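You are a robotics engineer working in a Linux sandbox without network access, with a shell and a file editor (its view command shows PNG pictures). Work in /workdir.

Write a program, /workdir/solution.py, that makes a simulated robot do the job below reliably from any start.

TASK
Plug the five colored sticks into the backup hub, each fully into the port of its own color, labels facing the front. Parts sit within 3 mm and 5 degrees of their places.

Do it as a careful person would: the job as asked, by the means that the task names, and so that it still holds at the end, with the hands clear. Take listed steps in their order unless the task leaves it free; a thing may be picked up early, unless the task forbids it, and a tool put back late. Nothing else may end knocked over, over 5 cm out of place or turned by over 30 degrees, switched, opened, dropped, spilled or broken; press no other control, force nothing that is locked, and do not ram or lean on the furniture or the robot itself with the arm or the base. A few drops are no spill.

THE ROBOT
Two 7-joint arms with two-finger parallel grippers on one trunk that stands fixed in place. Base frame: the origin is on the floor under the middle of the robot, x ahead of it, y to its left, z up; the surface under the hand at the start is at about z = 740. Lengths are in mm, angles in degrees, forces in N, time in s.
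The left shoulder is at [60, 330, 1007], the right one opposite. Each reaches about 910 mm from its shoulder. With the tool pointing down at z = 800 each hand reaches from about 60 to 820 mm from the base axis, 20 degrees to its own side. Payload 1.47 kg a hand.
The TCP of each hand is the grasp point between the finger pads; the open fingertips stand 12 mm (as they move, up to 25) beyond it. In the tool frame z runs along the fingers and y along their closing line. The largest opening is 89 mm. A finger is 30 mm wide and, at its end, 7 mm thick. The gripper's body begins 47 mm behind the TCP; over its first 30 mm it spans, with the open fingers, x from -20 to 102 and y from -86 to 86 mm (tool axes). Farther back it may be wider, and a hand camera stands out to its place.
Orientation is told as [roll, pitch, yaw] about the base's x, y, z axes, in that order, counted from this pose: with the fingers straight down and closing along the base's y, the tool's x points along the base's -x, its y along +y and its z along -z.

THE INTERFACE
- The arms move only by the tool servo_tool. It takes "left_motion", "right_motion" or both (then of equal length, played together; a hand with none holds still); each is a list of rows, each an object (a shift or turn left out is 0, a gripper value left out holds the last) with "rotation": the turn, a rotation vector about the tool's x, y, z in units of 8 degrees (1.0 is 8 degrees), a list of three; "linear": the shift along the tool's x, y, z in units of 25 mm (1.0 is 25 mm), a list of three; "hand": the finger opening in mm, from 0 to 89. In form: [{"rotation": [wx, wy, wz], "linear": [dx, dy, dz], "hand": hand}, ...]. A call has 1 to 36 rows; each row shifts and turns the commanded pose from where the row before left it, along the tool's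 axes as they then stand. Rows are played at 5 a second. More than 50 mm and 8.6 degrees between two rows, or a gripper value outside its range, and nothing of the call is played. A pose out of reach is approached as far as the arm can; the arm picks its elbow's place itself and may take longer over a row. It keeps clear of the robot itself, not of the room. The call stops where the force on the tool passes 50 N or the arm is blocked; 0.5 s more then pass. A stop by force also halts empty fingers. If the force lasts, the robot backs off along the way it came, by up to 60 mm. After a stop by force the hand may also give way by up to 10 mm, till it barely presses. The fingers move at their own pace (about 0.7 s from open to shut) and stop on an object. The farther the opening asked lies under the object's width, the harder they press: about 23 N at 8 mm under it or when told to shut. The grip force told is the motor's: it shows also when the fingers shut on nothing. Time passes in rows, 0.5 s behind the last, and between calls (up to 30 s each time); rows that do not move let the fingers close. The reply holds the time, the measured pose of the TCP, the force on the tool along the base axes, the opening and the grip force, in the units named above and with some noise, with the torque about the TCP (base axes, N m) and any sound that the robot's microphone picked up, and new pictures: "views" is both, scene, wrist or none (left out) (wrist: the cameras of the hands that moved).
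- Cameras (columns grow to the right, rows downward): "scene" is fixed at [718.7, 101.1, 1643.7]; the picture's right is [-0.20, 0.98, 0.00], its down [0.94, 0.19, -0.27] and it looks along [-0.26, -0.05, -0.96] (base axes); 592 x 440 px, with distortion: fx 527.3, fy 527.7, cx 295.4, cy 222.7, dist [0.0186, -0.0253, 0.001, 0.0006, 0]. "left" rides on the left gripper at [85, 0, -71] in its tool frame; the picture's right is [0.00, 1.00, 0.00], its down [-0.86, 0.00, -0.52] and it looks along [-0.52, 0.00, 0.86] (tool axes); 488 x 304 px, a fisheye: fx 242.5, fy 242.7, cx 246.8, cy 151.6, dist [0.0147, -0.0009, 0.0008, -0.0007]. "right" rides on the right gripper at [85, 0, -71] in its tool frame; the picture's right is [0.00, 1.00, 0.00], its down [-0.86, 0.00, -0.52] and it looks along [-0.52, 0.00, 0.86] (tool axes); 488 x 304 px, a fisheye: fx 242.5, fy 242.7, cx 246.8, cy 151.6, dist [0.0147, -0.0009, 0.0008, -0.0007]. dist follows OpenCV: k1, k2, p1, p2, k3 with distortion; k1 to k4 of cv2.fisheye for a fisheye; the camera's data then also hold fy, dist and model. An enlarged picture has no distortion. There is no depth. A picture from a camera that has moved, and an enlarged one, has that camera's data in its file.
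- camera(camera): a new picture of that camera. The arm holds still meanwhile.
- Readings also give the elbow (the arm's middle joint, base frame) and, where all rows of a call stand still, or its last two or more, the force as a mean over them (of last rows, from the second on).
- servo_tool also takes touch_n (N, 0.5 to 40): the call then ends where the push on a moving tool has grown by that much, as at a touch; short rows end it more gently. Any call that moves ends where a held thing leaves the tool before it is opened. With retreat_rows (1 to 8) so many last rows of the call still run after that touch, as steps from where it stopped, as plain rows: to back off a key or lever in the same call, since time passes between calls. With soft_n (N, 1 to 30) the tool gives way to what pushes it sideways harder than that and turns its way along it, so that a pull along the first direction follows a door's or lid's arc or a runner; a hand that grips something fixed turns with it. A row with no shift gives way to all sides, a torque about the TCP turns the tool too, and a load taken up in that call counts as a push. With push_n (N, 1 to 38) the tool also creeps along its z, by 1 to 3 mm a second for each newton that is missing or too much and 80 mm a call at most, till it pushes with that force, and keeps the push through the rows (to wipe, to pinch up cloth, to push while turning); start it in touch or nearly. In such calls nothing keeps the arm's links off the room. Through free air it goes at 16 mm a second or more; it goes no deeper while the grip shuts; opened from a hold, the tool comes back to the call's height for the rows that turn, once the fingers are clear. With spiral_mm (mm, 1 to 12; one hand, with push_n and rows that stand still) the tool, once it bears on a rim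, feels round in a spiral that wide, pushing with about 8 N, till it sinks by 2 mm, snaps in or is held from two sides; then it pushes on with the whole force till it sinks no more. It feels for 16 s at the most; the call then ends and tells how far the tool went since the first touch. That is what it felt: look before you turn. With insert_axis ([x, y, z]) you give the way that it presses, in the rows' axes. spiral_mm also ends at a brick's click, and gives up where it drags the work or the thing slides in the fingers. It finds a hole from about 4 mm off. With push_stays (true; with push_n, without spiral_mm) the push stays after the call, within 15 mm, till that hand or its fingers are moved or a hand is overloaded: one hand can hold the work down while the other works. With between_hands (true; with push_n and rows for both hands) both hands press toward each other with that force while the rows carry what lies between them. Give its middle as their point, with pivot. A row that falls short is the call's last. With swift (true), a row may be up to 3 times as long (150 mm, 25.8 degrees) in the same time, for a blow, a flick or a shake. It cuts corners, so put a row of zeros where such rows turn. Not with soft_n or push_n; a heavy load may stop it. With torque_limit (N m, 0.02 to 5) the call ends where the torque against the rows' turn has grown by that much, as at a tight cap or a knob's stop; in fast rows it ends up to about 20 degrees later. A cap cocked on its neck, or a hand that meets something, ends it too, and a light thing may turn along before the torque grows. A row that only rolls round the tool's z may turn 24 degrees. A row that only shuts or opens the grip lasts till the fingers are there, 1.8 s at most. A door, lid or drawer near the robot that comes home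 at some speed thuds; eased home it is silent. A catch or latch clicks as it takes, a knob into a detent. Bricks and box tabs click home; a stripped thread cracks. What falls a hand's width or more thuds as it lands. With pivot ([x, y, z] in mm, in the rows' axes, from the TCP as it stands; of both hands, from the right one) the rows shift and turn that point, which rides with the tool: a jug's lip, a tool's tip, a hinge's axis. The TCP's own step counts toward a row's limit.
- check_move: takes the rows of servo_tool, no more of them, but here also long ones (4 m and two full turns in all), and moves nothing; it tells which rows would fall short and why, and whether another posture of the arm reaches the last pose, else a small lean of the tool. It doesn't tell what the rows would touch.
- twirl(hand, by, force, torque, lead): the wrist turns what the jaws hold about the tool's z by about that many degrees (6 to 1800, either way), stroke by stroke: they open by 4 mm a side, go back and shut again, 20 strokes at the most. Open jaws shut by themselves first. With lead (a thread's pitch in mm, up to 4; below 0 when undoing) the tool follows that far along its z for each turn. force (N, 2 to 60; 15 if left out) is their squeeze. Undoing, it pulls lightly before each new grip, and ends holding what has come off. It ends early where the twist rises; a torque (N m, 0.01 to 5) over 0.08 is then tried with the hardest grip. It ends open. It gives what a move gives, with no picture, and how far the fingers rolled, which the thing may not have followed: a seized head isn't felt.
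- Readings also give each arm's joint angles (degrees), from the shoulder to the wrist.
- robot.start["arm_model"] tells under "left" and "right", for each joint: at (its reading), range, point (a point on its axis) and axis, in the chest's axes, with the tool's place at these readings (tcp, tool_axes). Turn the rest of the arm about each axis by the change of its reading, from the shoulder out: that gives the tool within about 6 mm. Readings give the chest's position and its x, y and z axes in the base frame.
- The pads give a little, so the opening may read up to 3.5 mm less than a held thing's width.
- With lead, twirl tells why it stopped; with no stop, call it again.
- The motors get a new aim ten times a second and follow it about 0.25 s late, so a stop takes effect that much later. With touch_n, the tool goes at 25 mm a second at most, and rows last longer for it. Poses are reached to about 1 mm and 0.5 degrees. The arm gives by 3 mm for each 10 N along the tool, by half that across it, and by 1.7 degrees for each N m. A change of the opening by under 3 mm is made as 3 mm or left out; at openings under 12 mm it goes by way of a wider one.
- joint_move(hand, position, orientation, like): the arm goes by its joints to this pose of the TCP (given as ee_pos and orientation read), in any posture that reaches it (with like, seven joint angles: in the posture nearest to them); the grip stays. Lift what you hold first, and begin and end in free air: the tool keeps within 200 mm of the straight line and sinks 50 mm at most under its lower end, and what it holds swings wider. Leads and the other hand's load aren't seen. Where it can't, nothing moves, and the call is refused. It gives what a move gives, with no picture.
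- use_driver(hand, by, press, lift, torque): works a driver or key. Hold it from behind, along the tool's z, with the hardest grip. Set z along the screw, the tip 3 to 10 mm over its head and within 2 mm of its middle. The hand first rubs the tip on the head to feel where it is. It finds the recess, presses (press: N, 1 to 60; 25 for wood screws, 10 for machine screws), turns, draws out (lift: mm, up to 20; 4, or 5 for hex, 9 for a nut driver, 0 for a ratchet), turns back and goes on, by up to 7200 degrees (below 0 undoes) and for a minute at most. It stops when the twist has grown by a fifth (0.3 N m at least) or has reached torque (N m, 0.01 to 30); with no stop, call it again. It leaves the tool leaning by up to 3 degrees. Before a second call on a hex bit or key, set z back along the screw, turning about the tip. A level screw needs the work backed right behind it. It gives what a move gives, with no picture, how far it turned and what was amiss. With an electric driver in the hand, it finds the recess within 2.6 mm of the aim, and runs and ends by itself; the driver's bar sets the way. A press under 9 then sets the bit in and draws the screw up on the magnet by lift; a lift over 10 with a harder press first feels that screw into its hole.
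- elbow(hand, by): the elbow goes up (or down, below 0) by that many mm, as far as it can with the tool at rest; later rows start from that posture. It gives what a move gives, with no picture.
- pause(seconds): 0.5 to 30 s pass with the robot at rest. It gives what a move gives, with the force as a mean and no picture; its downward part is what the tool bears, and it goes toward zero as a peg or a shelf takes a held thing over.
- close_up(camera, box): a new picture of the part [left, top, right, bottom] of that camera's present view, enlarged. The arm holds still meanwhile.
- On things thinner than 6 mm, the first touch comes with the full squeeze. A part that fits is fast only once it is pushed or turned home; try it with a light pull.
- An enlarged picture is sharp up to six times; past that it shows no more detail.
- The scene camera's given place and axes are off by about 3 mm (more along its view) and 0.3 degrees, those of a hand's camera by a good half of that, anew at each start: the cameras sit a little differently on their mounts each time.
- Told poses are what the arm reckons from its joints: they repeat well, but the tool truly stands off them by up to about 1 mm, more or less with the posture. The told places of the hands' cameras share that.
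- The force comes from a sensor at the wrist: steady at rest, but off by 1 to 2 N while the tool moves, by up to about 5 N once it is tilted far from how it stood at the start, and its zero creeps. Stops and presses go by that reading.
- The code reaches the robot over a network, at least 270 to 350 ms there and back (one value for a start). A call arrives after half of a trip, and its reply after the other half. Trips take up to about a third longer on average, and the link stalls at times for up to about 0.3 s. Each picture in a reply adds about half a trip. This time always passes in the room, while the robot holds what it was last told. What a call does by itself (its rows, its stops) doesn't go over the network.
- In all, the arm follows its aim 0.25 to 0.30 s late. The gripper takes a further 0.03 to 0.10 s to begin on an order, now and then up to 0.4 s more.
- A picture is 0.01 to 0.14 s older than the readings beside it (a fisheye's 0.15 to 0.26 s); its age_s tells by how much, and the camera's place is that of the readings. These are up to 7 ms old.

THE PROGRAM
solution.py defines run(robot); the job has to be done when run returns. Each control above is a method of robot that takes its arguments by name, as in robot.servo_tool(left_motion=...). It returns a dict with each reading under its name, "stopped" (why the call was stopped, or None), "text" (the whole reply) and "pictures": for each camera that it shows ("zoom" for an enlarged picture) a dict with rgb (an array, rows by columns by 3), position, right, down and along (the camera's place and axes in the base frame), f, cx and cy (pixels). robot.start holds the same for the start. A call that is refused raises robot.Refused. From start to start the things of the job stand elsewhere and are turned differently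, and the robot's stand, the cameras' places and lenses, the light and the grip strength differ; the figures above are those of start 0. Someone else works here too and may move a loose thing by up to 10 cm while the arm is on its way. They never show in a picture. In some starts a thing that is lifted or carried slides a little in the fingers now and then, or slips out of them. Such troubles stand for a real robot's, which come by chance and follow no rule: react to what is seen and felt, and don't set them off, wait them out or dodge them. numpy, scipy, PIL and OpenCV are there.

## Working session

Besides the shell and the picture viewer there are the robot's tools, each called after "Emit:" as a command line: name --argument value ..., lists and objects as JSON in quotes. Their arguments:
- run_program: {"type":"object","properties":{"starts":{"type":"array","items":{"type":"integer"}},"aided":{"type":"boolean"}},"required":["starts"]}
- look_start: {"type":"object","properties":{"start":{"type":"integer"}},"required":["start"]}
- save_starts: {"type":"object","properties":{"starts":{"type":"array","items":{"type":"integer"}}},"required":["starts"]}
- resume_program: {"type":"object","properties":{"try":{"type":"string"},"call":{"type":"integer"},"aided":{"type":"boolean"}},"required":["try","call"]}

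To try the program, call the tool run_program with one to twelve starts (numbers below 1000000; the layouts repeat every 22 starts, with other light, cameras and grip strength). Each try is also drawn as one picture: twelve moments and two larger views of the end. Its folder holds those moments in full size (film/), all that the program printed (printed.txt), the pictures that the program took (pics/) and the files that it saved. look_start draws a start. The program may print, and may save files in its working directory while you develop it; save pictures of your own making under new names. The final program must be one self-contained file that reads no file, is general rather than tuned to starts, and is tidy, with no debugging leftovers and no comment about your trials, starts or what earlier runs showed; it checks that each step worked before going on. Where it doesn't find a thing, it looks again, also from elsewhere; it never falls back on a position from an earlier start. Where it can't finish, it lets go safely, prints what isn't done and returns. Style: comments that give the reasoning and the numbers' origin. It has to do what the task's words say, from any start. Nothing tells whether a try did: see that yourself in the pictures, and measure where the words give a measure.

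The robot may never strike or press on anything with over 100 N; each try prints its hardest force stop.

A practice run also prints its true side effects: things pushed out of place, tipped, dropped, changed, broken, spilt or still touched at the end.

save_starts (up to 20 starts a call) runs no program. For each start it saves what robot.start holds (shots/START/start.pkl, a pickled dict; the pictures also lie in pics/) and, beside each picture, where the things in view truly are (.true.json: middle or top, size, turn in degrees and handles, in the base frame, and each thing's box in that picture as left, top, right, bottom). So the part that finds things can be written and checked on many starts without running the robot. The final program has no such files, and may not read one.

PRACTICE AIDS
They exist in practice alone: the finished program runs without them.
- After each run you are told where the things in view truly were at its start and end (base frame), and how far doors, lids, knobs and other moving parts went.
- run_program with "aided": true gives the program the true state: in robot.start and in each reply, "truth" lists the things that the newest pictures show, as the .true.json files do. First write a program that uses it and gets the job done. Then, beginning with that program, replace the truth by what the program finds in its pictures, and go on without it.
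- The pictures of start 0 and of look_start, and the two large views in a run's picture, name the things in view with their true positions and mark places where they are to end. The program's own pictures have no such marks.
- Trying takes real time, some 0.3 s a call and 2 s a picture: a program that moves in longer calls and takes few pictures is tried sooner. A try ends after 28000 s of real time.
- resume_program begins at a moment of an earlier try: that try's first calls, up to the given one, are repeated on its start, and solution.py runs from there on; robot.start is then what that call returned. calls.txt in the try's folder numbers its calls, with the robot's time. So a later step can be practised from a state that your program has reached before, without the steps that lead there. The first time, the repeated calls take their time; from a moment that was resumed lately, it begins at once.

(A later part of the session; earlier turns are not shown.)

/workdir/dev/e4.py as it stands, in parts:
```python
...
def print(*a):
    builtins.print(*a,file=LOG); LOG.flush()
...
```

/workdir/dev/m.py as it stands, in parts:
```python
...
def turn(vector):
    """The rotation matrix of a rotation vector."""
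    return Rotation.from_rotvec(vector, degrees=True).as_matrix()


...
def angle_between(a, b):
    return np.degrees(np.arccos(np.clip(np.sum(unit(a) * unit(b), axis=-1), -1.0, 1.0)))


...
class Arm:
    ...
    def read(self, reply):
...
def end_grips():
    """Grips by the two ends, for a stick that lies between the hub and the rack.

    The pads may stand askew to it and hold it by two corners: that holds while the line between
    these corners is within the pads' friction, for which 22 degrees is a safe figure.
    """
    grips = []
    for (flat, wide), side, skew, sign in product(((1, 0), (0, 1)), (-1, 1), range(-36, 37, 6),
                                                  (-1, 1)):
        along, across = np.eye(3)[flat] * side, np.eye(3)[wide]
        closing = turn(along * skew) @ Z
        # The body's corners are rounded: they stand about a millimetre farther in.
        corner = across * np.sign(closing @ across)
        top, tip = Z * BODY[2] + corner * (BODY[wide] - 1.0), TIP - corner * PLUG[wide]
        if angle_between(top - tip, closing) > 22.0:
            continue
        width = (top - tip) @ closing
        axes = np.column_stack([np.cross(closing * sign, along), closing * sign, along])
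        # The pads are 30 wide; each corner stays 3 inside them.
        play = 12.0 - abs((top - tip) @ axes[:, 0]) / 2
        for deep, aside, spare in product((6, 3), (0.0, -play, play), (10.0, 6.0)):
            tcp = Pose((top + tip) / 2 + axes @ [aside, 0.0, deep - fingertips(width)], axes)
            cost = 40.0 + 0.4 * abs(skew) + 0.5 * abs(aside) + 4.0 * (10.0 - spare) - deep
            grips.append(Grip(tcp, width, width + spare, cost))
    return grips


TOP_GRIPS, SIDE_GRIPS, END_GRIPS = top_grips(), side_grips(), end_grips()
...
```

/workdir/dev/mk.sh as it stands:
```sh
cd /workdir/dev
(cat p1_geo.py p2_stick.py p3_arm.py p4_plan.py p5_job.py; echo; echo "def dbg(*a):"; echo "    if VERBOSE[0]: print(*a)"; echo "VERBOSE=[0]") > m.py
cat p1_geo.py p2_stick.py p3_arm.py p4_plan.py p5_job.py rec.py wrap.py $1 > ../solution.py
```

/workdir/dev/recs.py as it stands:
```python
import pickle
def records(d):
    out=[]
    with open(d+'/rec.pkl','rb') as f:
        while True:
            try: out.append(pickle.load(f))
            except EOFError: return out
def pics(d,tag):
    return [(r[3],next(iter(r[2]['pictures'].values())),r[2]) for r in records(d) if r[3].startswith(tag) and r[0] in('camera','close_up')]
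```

```bash
cd /workdir/dev; python - <<'E'
def sub(s,a,b):
    assert s.count(a)==1,(s.count(a),a); return s.replace(a,b)
s=open('/workdir/dev/p4_plan.py').read()
s=sub(s,'''    for (flat, wide), side, skew, sign in product(((1, 0), (0, 1)), (-1, 1), range(-36, 37, 6),
                                                  (-1, 1)):
        along, across = np.eye(3)[flat] * side, np.eye(3)[wide]
        closing = turn(along * skew) @ Z
''','''    for wide, side, skew, lean, sign in product((0, 1), (-1, 1), range(-36, 37, 6),
                                                range(-45, 46, 15), (-1, 1)):
        across, down = np.eye(3)[wide], np.eye(3)[1 - wide] * side
        closing = turn(down * skew) @ Z
        along = turn(closing * lean) @ down
''')
s=sub(s,"        if angle_between(top - tip, closing) > 22.0:\n","        if angle_between(top - tip, closing) > 22.0 or (lean and abs(skew) > 12):\n")
open('/workdir/dev/p4_plan.py','w').write(s)
E
sh mk.sh; OMP_NUM_THREADS=1 python t11.py | cut -c1-20,60- | grep  'NONE\|^2 red'; OMP_NUM_THREADS=1 python -c "
import time;t=time.time()
from m import *; print(len(SIDE_GRIPS),len(END_GRIPS),time.time()-t)"
```

```text
2 red [280.  74. -26.] clear 60.0 lift 1.9s l w57/67 [-19.  -2.  -6.] lean 45
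6392 3936 1.3454716205596924
```

Emit:
run_program --starts '[0,1,8,12]' --aided true

```text
start 0: the program ran to its end; ended at 334 s after 185 calls; force stops 0; side effects: none; picture: runs/014_start0/film.png
truly, at the start (base frame, mm): first quarter stick middle [730.0, 92.0, 781.0], turned 0.0 degrees; second quarter stick middle [730.0, -76.0, 781.0], turned 180.0 degrees; third quarter stick middle [730.0, 176.0, 781.0], turned 180.0 degrees; fourth quarter stick middle [730.0, 8.0, 781.0], turned 0.0 degrees; tax key stick middle [730.0, 50.0, 781.0], turned 180.0 degrees; backup hub middle [590.0, 50.0, 758.0], turned 90.0 degrees; old white stick middle [730.0, -34.0, 781.0], turned 0.0 degrees; stick rack middle [730.0, 50.0, 752.0], turned 90.0 degrees; old black stick middle [730.0, 134.0, 781.0], turned 0.0 degrees
truly, at the end (base frame, mm): first quarter stick middle [584.0, -38.0, 794.0], turned -91.0 degrees; second quarter stick middle [584.0, 6.0, 794.0], turned -90.0 degrees; third quarter stick middle [584.0, 50.0, 794.0], turned -91.0 degrees; fourth quarter stick middle [584.0, 94.0, 794.0], turned -91.0 degrees; tax key stick middle [584.0, 138.0, 794.0], turned -90.0 degrees; backup hub middle [590.0, 50.0, 758.0], turned 90.0 degrees; old black stick middle [730.0, 134.0, 781.0], turned 0.0 degrees
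All five sticks sit home in their ports, with their labels to the front.

start 1: the program ran to its end; ended at 334 s after 187 calls; force stops 0; side effects: none; picture: runs/014_start1/film.png
truly, at the start (base frame, mm): first quarter stick middle [738.0, 141.0, 781.0], turned -1.0 degrees; second quarter stick middle [733.0, -27.0, 781.0], turned 179.0 degrees; third quarter stick middle [740.0, 225.0, 781.0], turned 179.0 degrees; fourth quarter stick middle [735.0, 57.0, 781.0], turned -1.0 degrees; tax key stick middle [737.0, 99.0, 781.0], turned 179.0 degrees; backup hub middle [590.0, 100.0, 758.0], turned 90.0 degrees; old white stick middle [734.0, 15.0, 781.0], turned -1.0 degrees; old black stick middle [739.0, 183.0, 781.0], turned -1.0 degrees; stick rack middle [737.0, 99.0, 752.0], turned 89.0 degrees
truly, at the end (base frame, mm): first quarter stick middle [584.0, 12.0, 794.0], turned -90.0 degrees; second quarter stick middle [584.0, 56.0, 794.0], turned -89.0 degrees; third quarter stick middle [584.0, 100.0, 794.0], turned -90.0 degrees; fourth quarter stick middle [584.0, 144.0, 794.0], turned -90.0 degrees; tax key stick middle [584.0, 188.0, 794.0], turned -90.0 degrees; backup hub middle [590.0, 100.0, 758.0], turned 90.0 degrees; old black stick middle [739.0, 183.0, 781.0], turned -1.0 degrees
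All five sticks sit home in their ports, with their labels to the front.

start 8: the program ran to its end; ended at 869 s after 459 calls; force stops 0; side effects: none; picture: runs/014_start8/film.png
truly, at the start (base frame, mm): first quarter stick middle [680.0, -8.0, 781.0], turned 0.0 degrees; second quarter stick middle [680.0, -176.0, 781.0], turned 180.0 degrees; third quarter stick middle [680.0, 76.0, 781.0], turned 180.0 degrees; fourth quarter stick middle [680.0, -92.0, 781.0], turned 0.0 degrees; tax key stick middle [680.0, -50.0, 781.0], turned 180.0 degrees; backup hub middle [540.0, -50.0, 758.0], turned 90.0 degrees; old white stick middle [680.0, -134.0, 781.0], turned 0.0 degrees; old black stick middle [680.0, 34.0, 781.0], turned 0.0 degrees; stick rack middle [680.0, -50.0, 752.0], turned 90.0 degrees
truly, at the end (base frame, mm): first quarter stick middle [534.0, -138.0, 794.0], turned -90.0 degrees; second quarter stick middle [534.0, -94.0, 794.0], turned -90.0 degrees; third quarter stick middle [534.0, -50.0, 794.0], turned -90.0 degrees; fourth quarter stick middle [534.0, -6.0, 794.0], turned -90.0 degrees; tax key stick middle [534.0, 38.0, 794.0], turned -90.0 degrees; backup hub middle [540.0, -50.0, 758.0], turned 90.0 degrees; old white stick middle [680.0, -134.0, 781.0], turned 0.0 degrees
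The red stick: it slipped out of the fingers
The red stick: it slipped out of the fingers
The red stick: it slipped out of the fingers
The red stick: the fingers did not shut on it
The blue stick: it slipped out of the fingers
The blue stick: it slipped out of the fingers
The purple stick: the right hand did not get to its place
All five sticks sit home in their ports, with their labels to the front.

start 12: the program ran to its end; ended at 503 s after 260 calls; force stops 0; side effects: none; picture: runs/014_start12/film.png
truly, at the start (base frame, mm): first quarter stick middle [680.0, -8.0, 781.0], turned 0.0 degrees; second quarter stick middle [680.0, -176.0, 781.0], turned 180.0 degrees; third quarter stick middle [680.0, 76.0, 781.0], turned 180.0 degrees; fourth quarter stick middle [680.0, -92.0, 781.0], turned 0.0 degrees; tax key stick middle [680.0, -50.0, 781.0], turned 180.0 degrees; old white stick middle [680.0, -134.0, 781.0], turned 0.0 degrees; backup hub middle [540.0, -50.0, 758.0], turned 90.0 degrees; stick rack middle [680.0, -50.0, 752.0], turned 90.0 degrees; old black stick middle [680.0, 34.0, 781.0], turned 0.0 degrees
truly, at the end (base frame, mm): first quarter stick middle [534.0, -138.0, 794.0], turned -90.0 degrees; second quarter stick middle [534.0, -94.0, 794.0], turned -90.0 degrees; third quarter stick middle [534.0, -50.0, 794.0], turned -90.0 degrees; fourth quarter stick middle [534.0, -6.0, 794.0], turned -90.0 degrees; tax key stick middle [534.0, 39.0, 794.0], turned -90.0 degrees; backup hub middle [540.0, -50.0, 758.0], turned 90.0 degrees; old white stick middle [680.0, -134.0, 781.0], turned 0.0 degrees
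The purple stick: it slipped out of the fingers
All five sticks sit home in their ports, with their labels to the front.
```

```bash
cd /workdir/runs; for s in 0 1 12; do echo == $s; grep -h 'SEAT\|SPIRAL\|mount\|MISHAP\|slid\|STOP\|NOT\|NO CL\|REPLAN\|over' 014_start$s/log.txt | cut -c1-150; done
```

```text
== 0
  mount left [ 2.07 -0.4   0.09] [ 0.06  0.02 -0.01] [589.9   50.03 776.  ] -0.24 0.1
  mount right [ 2.32 -0.45  5.24] [ 0.01  0.02 -0.01] [589.96  49.71 776.  ] -0.01 0.05
    fingers red slid -0.2 n 15 mean 0.88
  SEAT left red depth 11.2 lateral (tool) [ 0.36 -0.41] [-1.9  1.1  3. ] True
    fingers yellow slid 0.5 n 15 mean 0.55
  SEAT right yellow depth 11.5 lateral (tool) [ 0.48 -0.12] [-1.3 -1.8  2.7] True
    fingers green slid -0.5 n 15 mean 0.61
  SEAT left green depth 11.1 lateral (tool) [ 0.16 -0.14] [-1.8  0.5  2.6] True
    fingers blue slid 0.7 n 15 mean 0.88
  SEAT left blue depth 10.6 lateral (tool) [ 0.07 -0.37] [ 2.5 -2.6  0. ] True
    fingers purple slid -0.3 n 15 mean 0.70
  SEAT left purple depth 11.3 lateral (tool) [-0.31  0.24] [-1.5  0.1  2.6] True
  over red [-0.19 -3.25  0.59]
  over yellow [-0.55 -3.04  0.49]
  over green [-0.14 -3.    0.43]
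  over blue [-0.44 -3.12  0.63]
  over purple [-0.07 -2.57  0.64]
== 1
  mount left [ 1.35  0.69 -1.79] [-0.02 -0.15 -0.1 ] [588.95  99.54 776.  ] 0.13 0.17
  mount right [ 0.58 -0.35  0.45] [-0.01 -0.07 -0.05] [589.45 100.87 776.  ] 0.19 0.13
    fingers red slid 14.1 n 15 mean 0.75
  SEAT left red depth 11.2 lateral (tool) [ 0.82 -0.96] [ 1.1 -0.1  1.2] True
    fingers yellow slid 0.3 n 15 mean 0.74
  SEAT right yellow depth 10.9 lateral (tool) [ 0.77 -0.21] [-2.7  0.3  0.9] True
    fingers green slid 0.8 n 15 mean 0.49
  SEAT left green depth 10.7 lateral (tool) [-0.02 -0.11] [0.3 0.2 0.1] True
    fingers blue slid 0.2 n 15 mean 0.82
  SEAT left blue depth 11.0 lateral (tool) [ 0.63 -1.15] [ 0.9  0.  -2. ] True
    fingers purple slid 0.0 n 15 mean 0.74
  SEAT left purple depth 11.1 lateral (tool) [ 0.06 -0.29] [-0.4 -0.5 -0.2] True
  over red [ 0.93 -0.69  0.62]
  over yellow [ 0.89 -0.06  0.67]
  over green [1.04 0.71 1.06]
  over blue [1.15 1.66 0.45]
  over purple [1.14 2.51 0.72]
== 12
  mount left [ 1.86  1.6  -0.53] [-0.2  -0.16 -0.11] [539.82 -50.61 776.  ] -0.0 0.14
  mount right [-0.7   0.42  1.78] [-0.15  0.1   0.06] [539.68 -48.48 776.  ] 0.08 0.1
    fingers red slid 0.1 n 15 mean 0.82
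  SEAT right red depth 12.0 lateral (tool) [-0.11 -0.42] [-0.6 -0.4  0.5] True
    fingers yellow slid -0.0 n 15 mean 0.67
  SEAT right yellow depth 10.9 lateral (tool) [ 0.69 -0.19] [-0.1  0.2 -1.8] True
    fingers green slid -0.4 n 15 mean 0.51
  SEAT left green depth 12.2 lateral (tool) [-0.31 -0.21] [-0.3  0.   0.6] True
    fingers blue slid 0.1 n 15 mean 0.69
    fingers blue slid 0.1 n 15 mean 0.71
    STOP right [533.7  -4.4 815.2] 11.8 ['stopped in row 5 (right hand): it sank and bears again, or is held from two sides; the commanded pose is now
  SPIRAL depth 10.7 [ 0.32 -0.46] [-0.2  0.1  0.3] True
  SEAT right blue depth 10.7 lateral (tool) [ 0.46 -0.32] [-0.2  0.1  0.3] True
    STOP right [533.9  39.5 857.4] 0.0 ['stopped in row 16 (right hand): the held thing left the tool; the commanded pose is now the measured one']
MISHAP The purple stick it slipped out of the fingers t 286.7
    fingers purple slid -0.2 n 15 mean 0.62
  SEAT right purple depth 10.8 lateral (tool) [-0.47 -0.55] [ 1.  -1.5  1.7] True
  over red [0.46 0.42 0.08]
  over yellow [ 0.63  0.17 -0.25]
  over green [ 0.93 -0.15 -0.58]
  over blue [1.87 1.01 0.59]
  over purple [1.53 1.21 0.79]
```

```bash
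cd /workdir/runs; grep -v 'certain\|block\|pressed\|  cal \|assign' 014_start8/log.txt | cut -c1-175
```

```text
  mount left [ 0.52 -2.71 -1.35] [-0.05 -0.23 -0.13] [540.15 -50.32 776.  ] 0.18 0.12
  mount right [ 3.41 -0.11  3.71] [-0.03 -0.01 -0.04] [539.86 -50.45 776.  ] 0.02 0.07
  rack [680.33 -49.15 764.  ] 0.1 0.88 from [677.11 -48.31 764.  ]
plan red direct right w 12/22 tcp [ 0.  0. 16.] z [ 0.1  -0.   -0.99] span 601 t 65.5
  inspect right red [679.74  -8.73 780.83] d [-0.41 -0.83 -0.4 ] [ 0.21 -0.31  0.22] truth ([680.0, -8.0, 781.0], 0.0, 0)
  grip right err [0.37 0.15 0.27] trim [ 0.4  -0.28  0.78] opening 12.0 12.0 [ 0.2 -0.2  0. ]
    STOP right [585.  -93.  874.8] 0.0 ['stopped in row 10 (right hand): the held thing left the tool; the commanded pose is now the measured one']
MISHAP The red stick it slipped out of the fingers t 88.4
  search red [584.84 -92.75 764.  ] 4 [array([ 616., -113.,  758.]), array([ 572., -131.,  789.]), array([ 639., -108.,  821.])]
  identify red [ 616. -113.  758.] 4 [ 615.89 -107.94  749.65] [-1.  0.  0.] truth ([617.0, -108.0, 750.0], -23.0, 90)
plan red lift right w 57/67 tcp [-14.73   0.    -6.  ] z [1. 0. 0.] span 523 t 118.1
  inspect right red [ 616.4  -108.14  749.8 ] d [ 0.47 -0.2   0.07] [ 0.37  0.44 -0.51] truth ([617.0, -108.0, 750.0], -23.0, 90)
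  grip right err [0.51 0.14 0.58] trim [ 0.2  -0.14 -0.62] opening 56.8 57.0 [ 0.1 -0.5  0.5]
  search red [329.53  -5.78 764.  ] 4 [array([329.,  -5., 757.]), array([214.,  37., 759.]), array([218., 172., 757.])]
  identify red [329.  -5. 757.] 4 [328.63   0.39 750.01] [-1.   -0.02  0.  ] truth ([330.0, 1.0, 750.0], -90.0, 90)
plan red pass right w 12/22 tcp [-17.91   0.   -14.  ] z [1. 0. 0.] span 356 t 189.6
  inspect right red [330.15   0.18 750.02] d [ 1.52 -0.21  0.08] [ 0.07 -0.8  -0.84] truth ([330.0, 1.0, 750.0], -90.0, 90)
  grip right err [-0.08 -0.02  0.22] trim [0.32 0.48 0.72] opening 12.0 12.0 [ 0.4 -0.2  0.2]
    STOP right [374.1 -80.8 855.8] 0.0 ['stopped in row 19 (right hand): the held thing left the tool; the commanded pose is now the measured one']
MISHAP The red stick it slipped out of the fingers t 222.5
  search red [362.69 -66.87 764.  ] 4 [array([425.,  44., 753.]), array([228.,  19., 760.]), array([ 227., -150.,  757.])]
  identify red [425.  44. 753.] 4 [424.    47.91 746.23] [-0.01  1.   -0.  ] truth ([424.0, 48.0, 746.0], -60.0, 90)
plan red pass left w 20/30 tcp [  0.    21.69 -14.  ] z [ 0. -1.  0.] span 388 t 255.5
  inspect left red [424.48  47.14 746.41] d [ 0.48 -0.76  0.22] [-0.16 -0.   -0.25] truth ([424.0, 48.0, 746.0], -60.0, 90)
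  grip left err [0.01 0.16 0.22] trim [-1.39 -0.97  0.92] opening 20.0 20.0 [-0.1  0.4  0.3]
    STOP left [381.   -6.8 840.4] 0.0 ['stopped in row 6 (left hand): the held thing left the tool; the commanded pose is now the measured one']
MISHAP The red stick it slipped out of the fingers t 282.2
  search red [371.93 -25.82 764.  ] 4 [array([406.,   8., 753.]), array([231.,  59., 759.]), array([402.,   1., 755.])]
  identify red [406.   8. 753.] 4 [409.41  12.03 746.01] [-0.01  1.   -0.01] truth ([410.0, 11.0, 746.0], -34.0, 90)
plan red pass left w 20/30 tcp [  0.    21.69 -14.  ] z [ 0. -1.  0.] span 395 t 315.7
  inspect left red [410.16  11.41 746.51] d [ 0.76 -0.63  0.55] [ 0.02  0.07 -0.15] truth ([410.0, 11.0, 746.0], -34.0, 90)
  grip left err [ 0.   -0.27  0.2 ] trim [ 0.13 -0.05 -0.4 ] opening 0.0 20.0 [-0.2  0.5  0.2]
MISHAP The red stick the fingers did not shut on it t 338.0
  search red [406.82   6.43 764.  ] 4 [array([422., -71., 754.]), array([415., -79., 751.]), array([457., -47., 820.])]
  identify red [422. -71. 754.] 4 [424.01 -74.18 745.95] [-0.    1.   -0.01] truth ([425.0, -74.0, 746.0], -41.0, 90)
plan red pass right w 20/30 tcp [  0.    21.69 -14.  ] z [ 0. -1.  0.] span 377 t 371.0
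  inspect right red [424.95 -74.47 746.36] d [ 0.95 -0.3   0.48] [-0.42  0.13  0.07] truth ([425.0, -74.0, 746.0], -41.0, 90)
  grip right err [-0.72 -0.36  0.2 ] trim [0.04 0.11 1.2 ] opening 20.0 20.0 [ 0.7 -0.2 -0.2]
  inspect left red [329.46  86.69 864.75] d [-0.2   0.62  0.02] [-0.28 -0.35 -0.14] truth ([329.0, 87.0, 864.0], -180.0, 45)
  taking [ 0.  0. 30.] [-0.1   0.   -0.99]
  grip left err [ 0.12 -0.15 -0.24] trim [ 0.65  0.85 -0.24] opening 12.0 12.0 [-0.5  1.  -0.2]
  port red marks 1 d [ 0.72 -0.18  0.  ] err 0.00 tint 0.84 from [-0.52  0.22  0.15]
    fingers red slid 0.4 n 15 mean 0.63
  touch err [ 0.46 -0.6   0.05] [-0.04 -0.3 ] depth 1.8
  feel depth 5.1 [-1.4  1.4  2.8]
  SEAT left red depth 10.6 lateral (tool) [-0.6   0.46] [-1.   1.6  2.1] True
  inspect left red [ 534.8  -138.83  793.67] d [ 0.29 -0.19  0.67] [-1.2   0.58 -0.21] truth ([534.0, -138.0, 794.0], -90.0, 1)
plan yellow direct right w 12/22 tcp [ 0.  0. 16.] z [-0.1   0.   -0.99] span 539 t 448.0
  inspect right yellow [ 679.49 -176.92  781.35] d [ 0.21 -0.82  0.16] [-0.06 -0.04  0.35] truth ([680.0, -176.0, 781.0], 180.0, 0)
  grip right err [ 0.06 -0.13  0.46] trim [0.69 0.37 0.6 ] opening 12.0 12.0 [ 0.6 -0.7 -0.2]
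  port yellow marks 2 d [-0.18 -0.38  0.  ] err 0.05 tint 0.85 from [ 0.27  0.6  -0.45]
    fingers yellow slid 3.3 n 15 mean 0.65
  touch err [-0.05  0.17 -0.1 ] [-0.45  0.07] depth 2.5
  feel depth 6.4 [ 0.5 -0.7  0.1]
  SEAT right yellow depth 11.9 lateral (tool) [ 0.37 -0.15] [ 0.5 -1.2  0.1] True
  inspect right yellow [534.59 -94.75 793.53] d [0.15 0.33 0.53] [-0.06 -0.04 -0.46] truth ([534.0, -94.0, 793.0], -90.0, 0)
plan green direct left w 12/22 tcp [ 0.  0. 16.] z [-0.1   0.   -0.99] span 572 t 493.6
  inspect left green [680.15  75.63 781.78] d [-0.75 -0.36  0.75] [ 0.06  0.22 -0.04] truth ([680.0, 76.0, 781.0], 180.0, 0)
  grip left err [ 0.57 -0.46  0.04] trim [1.12 0.17 0.93] opening 12.0 12.0 [-0.4  0.5 -0.4]
  port green marks 2 d [0.42 0.04 0.  ] err 0.10 tint 0.70 from [-0.24  0.8  -1.32]
    fingers green slid 3.8 n 15 mean 0.62
  touch err [-0.25  0.06 -0.32] [-0.15  0.06] depth 2.5
  feel depth 6.3 [-0.4  0.5 -0.2]
  SEAT left green depth 12.0 lateral (tool) [ 0.17 -0.25] [-0.9  1.4 -0.3] True
  inspect left green [534.59 -50.92 793.6 ] d [-0.04  0.13  0.6 ] [-0.25 -0.07 -0.66] truth ([534.0, -50.0, 794.0], -90.0, 0)
plan blue direct right w 12/22 tcp [ 0.  0. 16.] z [ 0.1  -0.   -0.99] span 565 t 540.2
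  inspect right blue [679.59 -92.57 781.6 ] d [-0.31 -0.64  0.55] [0.16 0.09 0.52] truth ([680.0, -92.0, 781.0], 0.0, 0)
  grip right err [ 0.71  0.11 -0.03] trim [ 1.29 -1.11 -0.15] opening 12.0 12.0 [ 0.9 -0.5 -0.1]
    STOP right [532.7  -7.  857.4] 0.0 ['stopped in row 15 (right hand): the held thing left the tool; the commanded pose is now the measured one']
MISHAP The blue stick it slipped out of the fingers t 566.7
  search blue [532.07  -5.6  764.  ] 4 [array([534.,  29., 793.]), array([551.,   4., 792.]), array([536.,  12., 805.])]
  identify blue [534.  29. 793.] 4 [533.19  28.12 786.08] [ 1.   -0.03  0.01] truth ([533.0, 28.0, 786.0], -107.0, 90)
plan blue pass left w 12/22 tcp [ 17.91   0.   -14.  ] z [-1.  0.  0.] span 492 t 601.0
  inspect left blue [533.48  27.83 786.51] d [ 0.22 -0.29  0.5 ] [0.6  0.96 0.99] truth ([533.0, 28.0, 786.0], -107.0, 90)
  grip left err [-0.13 -0.55 -0.27] trim [ 0.16 -0.96  2.13] opening 12.0 12.0 [-0.2  0.5 -0.6]
    STOP left [330.3  22.8 871.3] 0.0 ['stopped in row 25 (left hand): the held thing left the tool; the commanded pose is now the measured one']
MISHAP The blue stick it slipped out of the fingers t 631.6
  search blue [330.29   0.15 764.  ] 4 [array([319.,  70., 754.]), array([321.,  61., 763.]), array([153., 177., 783.])]
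  identify blue [319.  70. 754.] 4 [323.12  65.24 745.79] [ 0.   -1.    0.01] truth ([324.0, 66.0, 746.0], 31.0, 90)
plan blue pass left w 20/30 tcp [  0.   -21.69 -14.  ] z [0. 1. 0.] span 305 t 662.3
  inspect left blue [323.43  65.57 746.36] d [0.32 0.33 0.52] [0.05 0.09 0.45] truth ([324.0, 66.0, 746.0], 31.0, 90)
  grip left err [-0.03  0.31 -0.05] trim [-0.02 -0.57  0.85] opening 20.0 20.0 [-0.1  0.7 -0.4]
  inspect right blue [328.82 -86.28 864.25] d [-0.71 -0.7  -0.93] [ 0.14 -0.88  0.04] truth ([330.0, -86.0, 865.0], -180.0, 45)
  taking [ 0.  0. 30.] [-0.1   0.   -0.99]
  grip right err [0.27 0.22 0.34] trim [ 0.47 -0.17  0.22] opening 12.0 12.0 [1.2 1.8 1.3]
  port blue marks 2 d [ 0.69 -0.36  0.  ] err 0.08 tint 0.82 from [ 0.22 -0.86 -0.89]
    fingers blue slid 0.5 n 15 mean 0.79
  touch err [ 0.03 -0.9   0.01] [-0.07  0.3 ] depth 3.3
  feel depth 5.4 [ 0.8 -1.1  2.1]
  SEAT right blue depth 11.1 lateral (tool) [0.6  0.23] [ 0.8 -1.2  2.3] True
  inspect right blue [534.55  -6.88 793.18] d [0.23 0.14 0.18] [-0.48 -0.12 -0.38] truth ([534.0, -6.0, 794.0], -90.0, 0)
plan purple direct right w 12/22 tcp [ 0.  0. 16.] z [-0.1   0.   -0.99] span 582 t 740.6
    STOP right [665.2  11.2 874.3] 22.0 ['right hand out of reach, approached as far as the arm can: row 12 (row 12: joint 1 at its end (1 is at the shoulder); short by 6.0 mm
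MISHAP The purple stick the right hand did not get to its place t 745.3
    STOP right [663.7   8.6 897.5] 32.0 ['right hand out of reach, approached as far as the arm can: row 2 (row 2: joint 1 at its end (1 is at the shoulder); short by 8.0 mm a
  search purple [680.06 -50.12 764.  ] 4 [array([680., -50., 798.]), array([571.,  31., 790.]), array([571.,  22., 803.])]
  identify purple [680. -50. 798.] 4 [679.4  -50.48 781.19] [ 0.01 -0.01  1.  ] truth ([680.0, -50.0, 781.0], 180.0, 0)
plan purple direct right w 12/22 tcp [ 0.  0. 16.] z [-0.1   0.   -0.99] span 582 t 775.7
  inspect right purple [679.37 -50.72 780.54] d [-0.08 -0.12 -0.65] [0.37 0.02 0.48] truth ([680.0, -50.0, 781.0], 180.0, 0)
  grip right err [-0.59 -0.28 -0.83] trim [-0.13 -0.15  0.59] opening 12.0 12.0 [ 0.9 -0.8 -0.7]
  port purple marks 2 d [ 1.2  -0.79  0.  ] err 0.05 tint 0.75 from [-0.23  0.36 -0.46]
    fingers purple slid 1.5 n 15 mean 0.59
  touch err [ 0.87 -0.25 -0.06] [-0.03 -0.45] depth -0.2
  feel depth 5.1 [-0.6  0.2  1.8]
  SEAT right purple depth 10.1 lateral (tool) [0.44 0.17] [-1.1  0.5  2.9] True
  inspect right purple [534.87  37.02 792.98] d [ 0.37  0.3  -0.02] [-0.28 -0.12 -0.34] truth ([534.0, 38.0, 794.0], -90.0, 0)
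  over red [ 1.02 -0.16  0.52]
  over yellow [ 0.61 -0.18  0.65]
  over green [ 1.07 -0.1   0.44]
  over blue [-0.06  0.36  0.5 ]
  over purple [0.2  0.36 0.62]
END [] 868.4
```

```bash
cd /workdir/dev; cat > joints.py <<'E'
import sys,numpy as np
from recs import records
np.set_printoptions(precision=0,suppress=True,linewidth=220)
R=records('../runs/'+sys.argv[1]); a,b=float(sys.argv[2]),float(sys.argv[3]); sd=sys.argv[4]; last=None
for i,(n,k,r,tag) in enumerate(R):
    if isinstance(r,dict) and sd+'_joint angles' in r and a<=r['t']<=b:
        j=np.array(r[sd+'_joint angles'])
        if last is None or np.abs(j-last).max()>12: print(i,r['t'],n[:5],np.array(r[sd+'_ee_pos']),np.array(r[sd+'_orientation']),j,'elbow',np.array(r[sd+'_elbow'])); last=j
print([j['range'] for j in R[0][2]['arm_model'][sd]['joints']] if 'joints' in R[0][2]['arm_model'][sd] else R[0][2]['arm_model'][sd].keys())
E
python joints.py 014_start8 445 790 right
```

```text
231 445.9 servo [ 400. -330. 1000.] [ -0.  -0. 180.] [ 83. -64. -54. 132. -47.  96.  46.] elbow [  71. -584. 1161.]
237 457.1 servo [ 671. -242.  872.] [ -0.   6. 180.] [ 137.  -63. -100.   90.  -67.   77.   43.] elbow [ 290. -474. 1130.]
239 459.7 servo [ 673. -111.  872.] [ -0.   6. 180.] [ 156.  -64. -104.   79.  -66.   79.   51.] elbow [ 328. -392. 1122.]
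247 475.3 servo [535. -94. 856.] [ -0.   6. -90.] [138. -70. -90. 109. -69.  78. -23.] elbow [ 300. -474. 1107.]
258 491.1 servo [ 600. -102.  887.] [ -0.   6. -90.] [145. -70. -91.  93. -67.  84. -32.] elbow [ 316. -443. 1108.]
260 493.6 servo [ 468. -102.  887.] [ -0.   6. -90.] [129. -67. -82. 122. -65.  79. -18.] elbow [ 270. -504. 1127.]
262 498.4 servo [ 400. -331.  999.] [  -0.   -0. -180.] [ 80. -62. -54. 133. -46.  93.  43.] elbow [  61. -577. 1173.]
290 548.1 servo [ 671. -157.  872.] [ -0.   6. 180.] [ 150.  -60. -107.   85.  -62.   74.   48.] elbow [ 311. -418. 1141.]
292 550.6 servo [671. -25. 873.] [ -0.   6. 180.] [ 172.  -64. -111.   67.  -62.   79.   53.] elbow [ 337. -319. 1117.]
300 566.7 servo [533.  -7. 857.] [ 0.  6. 91.] [ 169.  -49. -116.   93.  -49.   74.  154.] elbow [ 300. -330. 1183.]
303 573.9 servo [ 400. -330. 1000.] [   0.    0. -180.] [ 88. -71. -54. 132. -51. 101.  50.] elbow [  93. -598. 1133.]
305 579.0 servo [464. 118. 890.] [  -0.   12. -180.] [175. -68. -91.  95. -80.  88.  90.] elbow [ 335. -300. 1116.]
307 581.5 servo [394.  -3. 868.] [ -0.  42. 180.] [ 150.  -55.  -84.  142. -103.   84.  119.] elbow [ 292. -404. 1178.]
309 584.1 servo [ 464. -126.  891.] [   0.   12. -180.] [125. -70. -77. 131. -78.  84.  79.] elbow [ 257. -522. 1121.]
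311 586.7 servo [544.  -3. 933.] [  0. -16. 180.] [172. -70. -90.  65. -57. 106.  62.] elbow [ 340. -317. 1108.]
313 590.9 servo [ 399. -330. 1000.] [  0.   0. 180.] [ 96. -80. -52. 130. -57. 110.  56.] elbow [ 129. -608. 1089.]
365 697.9 servo [ 322. -207.  893.] [-45.   4. 175.] [ 58. -99. -86. 168. -61.  63.  45.] elbow [ -49. -603.  964.]
367 700.4 servo [ 322. -114.  986.] [-45.   4. 175.] [ 86. -91. -64. 162. -56.  54.  71.] elbow [  89. -626. 1025.]
369 703.6 servo [ 324. -143.  921.] [-45.   4. 176.] [ 76. -94. -79. 167. -64.  54.  60.] elbow [  39. -627.  999.]
371 708.1 servo [ 330. -112.  889.] [-45.   4. 176.] [ 84. -89. -88. 165. -76.  45.  67.] elbow [  84. -627. 1016.]
376 720.3 servo [534.  -7. 869.] [ -0.   6. -90.] [154. -73. -89.  98. -71.  83. -18.] elbow [ 334. -408. 1094.]
388 738.1 servo [468. -14. 898.] [  0.   6. -90.] [147. -70. -83. 111. -68.  84. -11.] elbow [ 318. -437. 1111.]
390 740.6 servo [601. -14. 898.] [  0.   6. -90.] [161. -72. -90.  81. -69.  87. -28.] elbow [ 340. -373. 1098.]
392 745.3 servo [665.  11. 874.] [  -0.    6. -171.] [175. -79. -89.  62. -85.  92.  48.] elbow [ 351. -302. 1065.]
395 751.5 servo [ 398. -329.  999.] [  0.   0. 180.] [ 94. -79. -53. 131. -56. 108.  55.] elbow [ 122. -608. 1095.]
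397 757.8 servo [612.  75. 890.] [ -0.  12. 180.] [ 56.  42. -26.  76.  12.  55.  32.] elbow [ 208. -150. 1192.]
399 760.4 servo [541. -47. 868.] [ -0.  42. 180.] [100.  31. -67. 136. -13.  -2.  57.] elbow [  79. -156. 1248.]
401 762.9 servo [ 612. -169.  890.] [ -0.  12. 180.] [ 46.  20. -31. 112.  10.  40.  11.] elbow [ 177. -247. 1268.]
403 765.5 servo [671. -47. 906.] [  0.   1. 180.] [ 38.  47. -23.  61.  17.  74.  18.] elbow [ 268. -194. 1171.]
405 768.2 servo [612.  55. 890.] [  0.  12. 180.] [ 57.  40. -28.  80.  13.  54.  30.] elbow [ 203. -156. 1201.]
407 770.8 servo [561. -47. 867.] [  0.  42. 180.] [ 94.  32. -63. 133. -11.  -2.  55.] elbow [  94. -152. 1243.]
409 773.3 servo [ 612. -150.  891.] [ -0.  12. 180.] [ 48.  21. -31. 110.  10.  41.  12.] elbow [ 178. -240. 1265.]
411 775.7 servo [650. -47. 918.] [  0.  -7. 180.] [ 34.  51. -22.  50.  19.  88.  18.] elbow [ 284. -199. 1153.]
414 788.8 servo [673.  16. 872.] [ -0.   6. 179.] [ 43.  52. -23.  60.  17.  66.  24.] elbow [ 264. -167. 1150.]
dict_keys(['at', 'range', 'point', 'axis', 'slides', 'tcp', 'tool_axes'])
```

```bash
cd /workdir/dev; python joints.py 014_start0 0 340 left | awk 'NR%2==0'; python joints.py 014_start8 0 130 right | awk 'NR%2==0'
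```

```text
1 3.9 joint [ 400.  330. 1000.] [   0.    0. -180.] [  1. -27.  -1. 137.  -0.  70.   0.] elbow [ -25.  332. 1292.]
8 20.6 servo [595.  48. 851.] [  0.  -0. 180.] [30. 33. -3. 92.  2. 56. 26.] elbow [ 236.  231. 1226.]
12 29.6 servo [660. 222. 888.] [ -0.  12. 180.] [ 18.  23.  -7. 103.   1.  42.  10.] elbow [ 219.  287. 1255.]
16 34.7 servo [659.   7. 888.] [ -0.  12. 180.] [35. 38. -7. 80. -2. 52. 31.] elbow [ 245.  209. 1206.]
20 40.9 servo [ 400.  331. 1000.] [  0.   0. 180.] [ 13. -27. -11. 137.  -5.  70.   4.] elbow [ -24.  359. 1291.]
38 78.5 servo [714.  26. 872.] [   0.   12. -180.] [30. 49. -6. 64. -1. 56. 27.] elbow [ 283.  207. 1161.]
58 113.0 servo [650. -24. 882.] [ 0. 12. 90.] [ 15.  46.  20.  68.  -4.  62. -60.] elbow [ 292.  248. 1175.]
62 120.7 servo [400. 331. 999.] [  0.   0. 180.] [-10. -27.   8. 137.   4.  70.  -4.] elbow [ -23.  308. 1292.]
92 173.3 servo [722. 108. 872.] [ -0.   6. 180.] [ 13.  48.  11.  64. -12.  63.  24.] elbow [ 305.  265. 1164.]
112 207.4 servo [518.  43. 883.] [ -0.   6. -91.] [ 36.  21.  -2. 104.  -5.  59. 126.] elbow [ 185.  242. 1263.]
116 215.1 servo [715.  74. 872.] [   0.   12. -180.] [ 15.  44.  11.  73. -15.  53.  31.] elbow [ 290.  257. 1181.]
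126 233.2 servo [584. 103. 857.] [-0. 12. 90.] [-18.  31.  44. 106. -13.  47. -62.] elbow [ 245.  354. 1239.]
140 253.1 servo [649. 108. 885.] [-0. 12. 89.] [-13.  39.  40.  87. -15.  58. -64.] elbow [ 278.  345. 1209.]
144 260.3 servo [715. -16. 870.] [  -0.   12. -180.] [ 25.  56.  10.  51. -16.  63.  36.] elbow [ 304.  208. 1127.]
152 277.1 servo [584. 128. 855.] [ -0.  12. -91.] [ 30.  28.  -6.  98. -10.  60. 119.] elbow [ 221.  243. 1241.]
164 294.3 servo [650. 122. 882.] [ -0.  12. -90.] [ 28.  39.  -7.  75.  -7.  71. 115.] elbow [ 263.  230. 1200.]
177 317.9 servo [519. 210. 888.] [   0.   12. -180.] [ 22.   0.  -6. 135.  -5.  34.  20.] elbow [ 111.  316. 1300.]
181 323.1 servo [519.   4. 888.] [   0.   12. -180.] [ 21.  17.  17. 112. -18.  43.  50.] elbow [ 179.  267. 1273.]
185 333.5 servo [399. 331. 999.] [  0.   0. 180.] [ -6. -27.   5. 137.   2.  69.  -2.] elbow [ -26.  317. 1292.]
3 9.4 joint [ 400. -330. 1000.] [ -0.   0. 180.] [  0. -27.  -0. 137.   0.  70.   0.] elbow [ -25. -330. 1292.]
23 48.9 servo [548. -50. 851.] [   0.    0. -180.] [  2.  29.  32. 103. -19.  53.  42.] elbow [ 238. -297. 1243.]
27 57.8 servo [609.  -4. 890.] [  0.  12. 180.] [ 10.  33.  28.  92. -28.  52.  49.] elbow [ 249. -271. 1229.]
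31 63.0 servo [ 609. -218.  890.] [   0.   12. -180.] [ -9.  16.  22. 115. -14.  39.  22.] elbow [ 188. -330. 1276.]
35 70.9 servo [673. -74. 871.] [   0.    6. -180.] [  9.  41.  21.  78. -18.  59.  33.] elbow [ 284. -276. 1195.]
39 76.1 servo [675.  -8. 847.] [   0.    6. -180.] [ 17.  50.  19.  67. -20.  61.  37.] elbow [ 300. -239. 1158.]
48 94.6 servo [ 400. -330. 1000.] [  -0.    0. -180.] [  5. -27.  -4. 137.  -2.  70.   2.] elbow [ -25. -342. 1292.]
52 102.0 servo [445. -90. 868.] [ -0.  42. 180.] [ 27.  -4.   8. 147. -89.  22. 117.] elbow [  86. -309. 1303.]
56 107.1 servo [597. -90. 933.] [ -0. -16. 180.] [25. 39. -5. 65.  9. 90. 19.] elbow [ 267. -239. 1201.]
60 112.8 servo [ 473. -111.  868.] [  -0.   42. -180.] [ 54.  -2. -25. 145. -94.  19. 117.] elbow [ 101. -311. 1301.]
64 118.1 servo [ 632. -110.  933.] [  0. -16. 180.] [ 32.  50. -28.  50.  24.  99.  11.] elbow [ 290. -216. 1158.]
```

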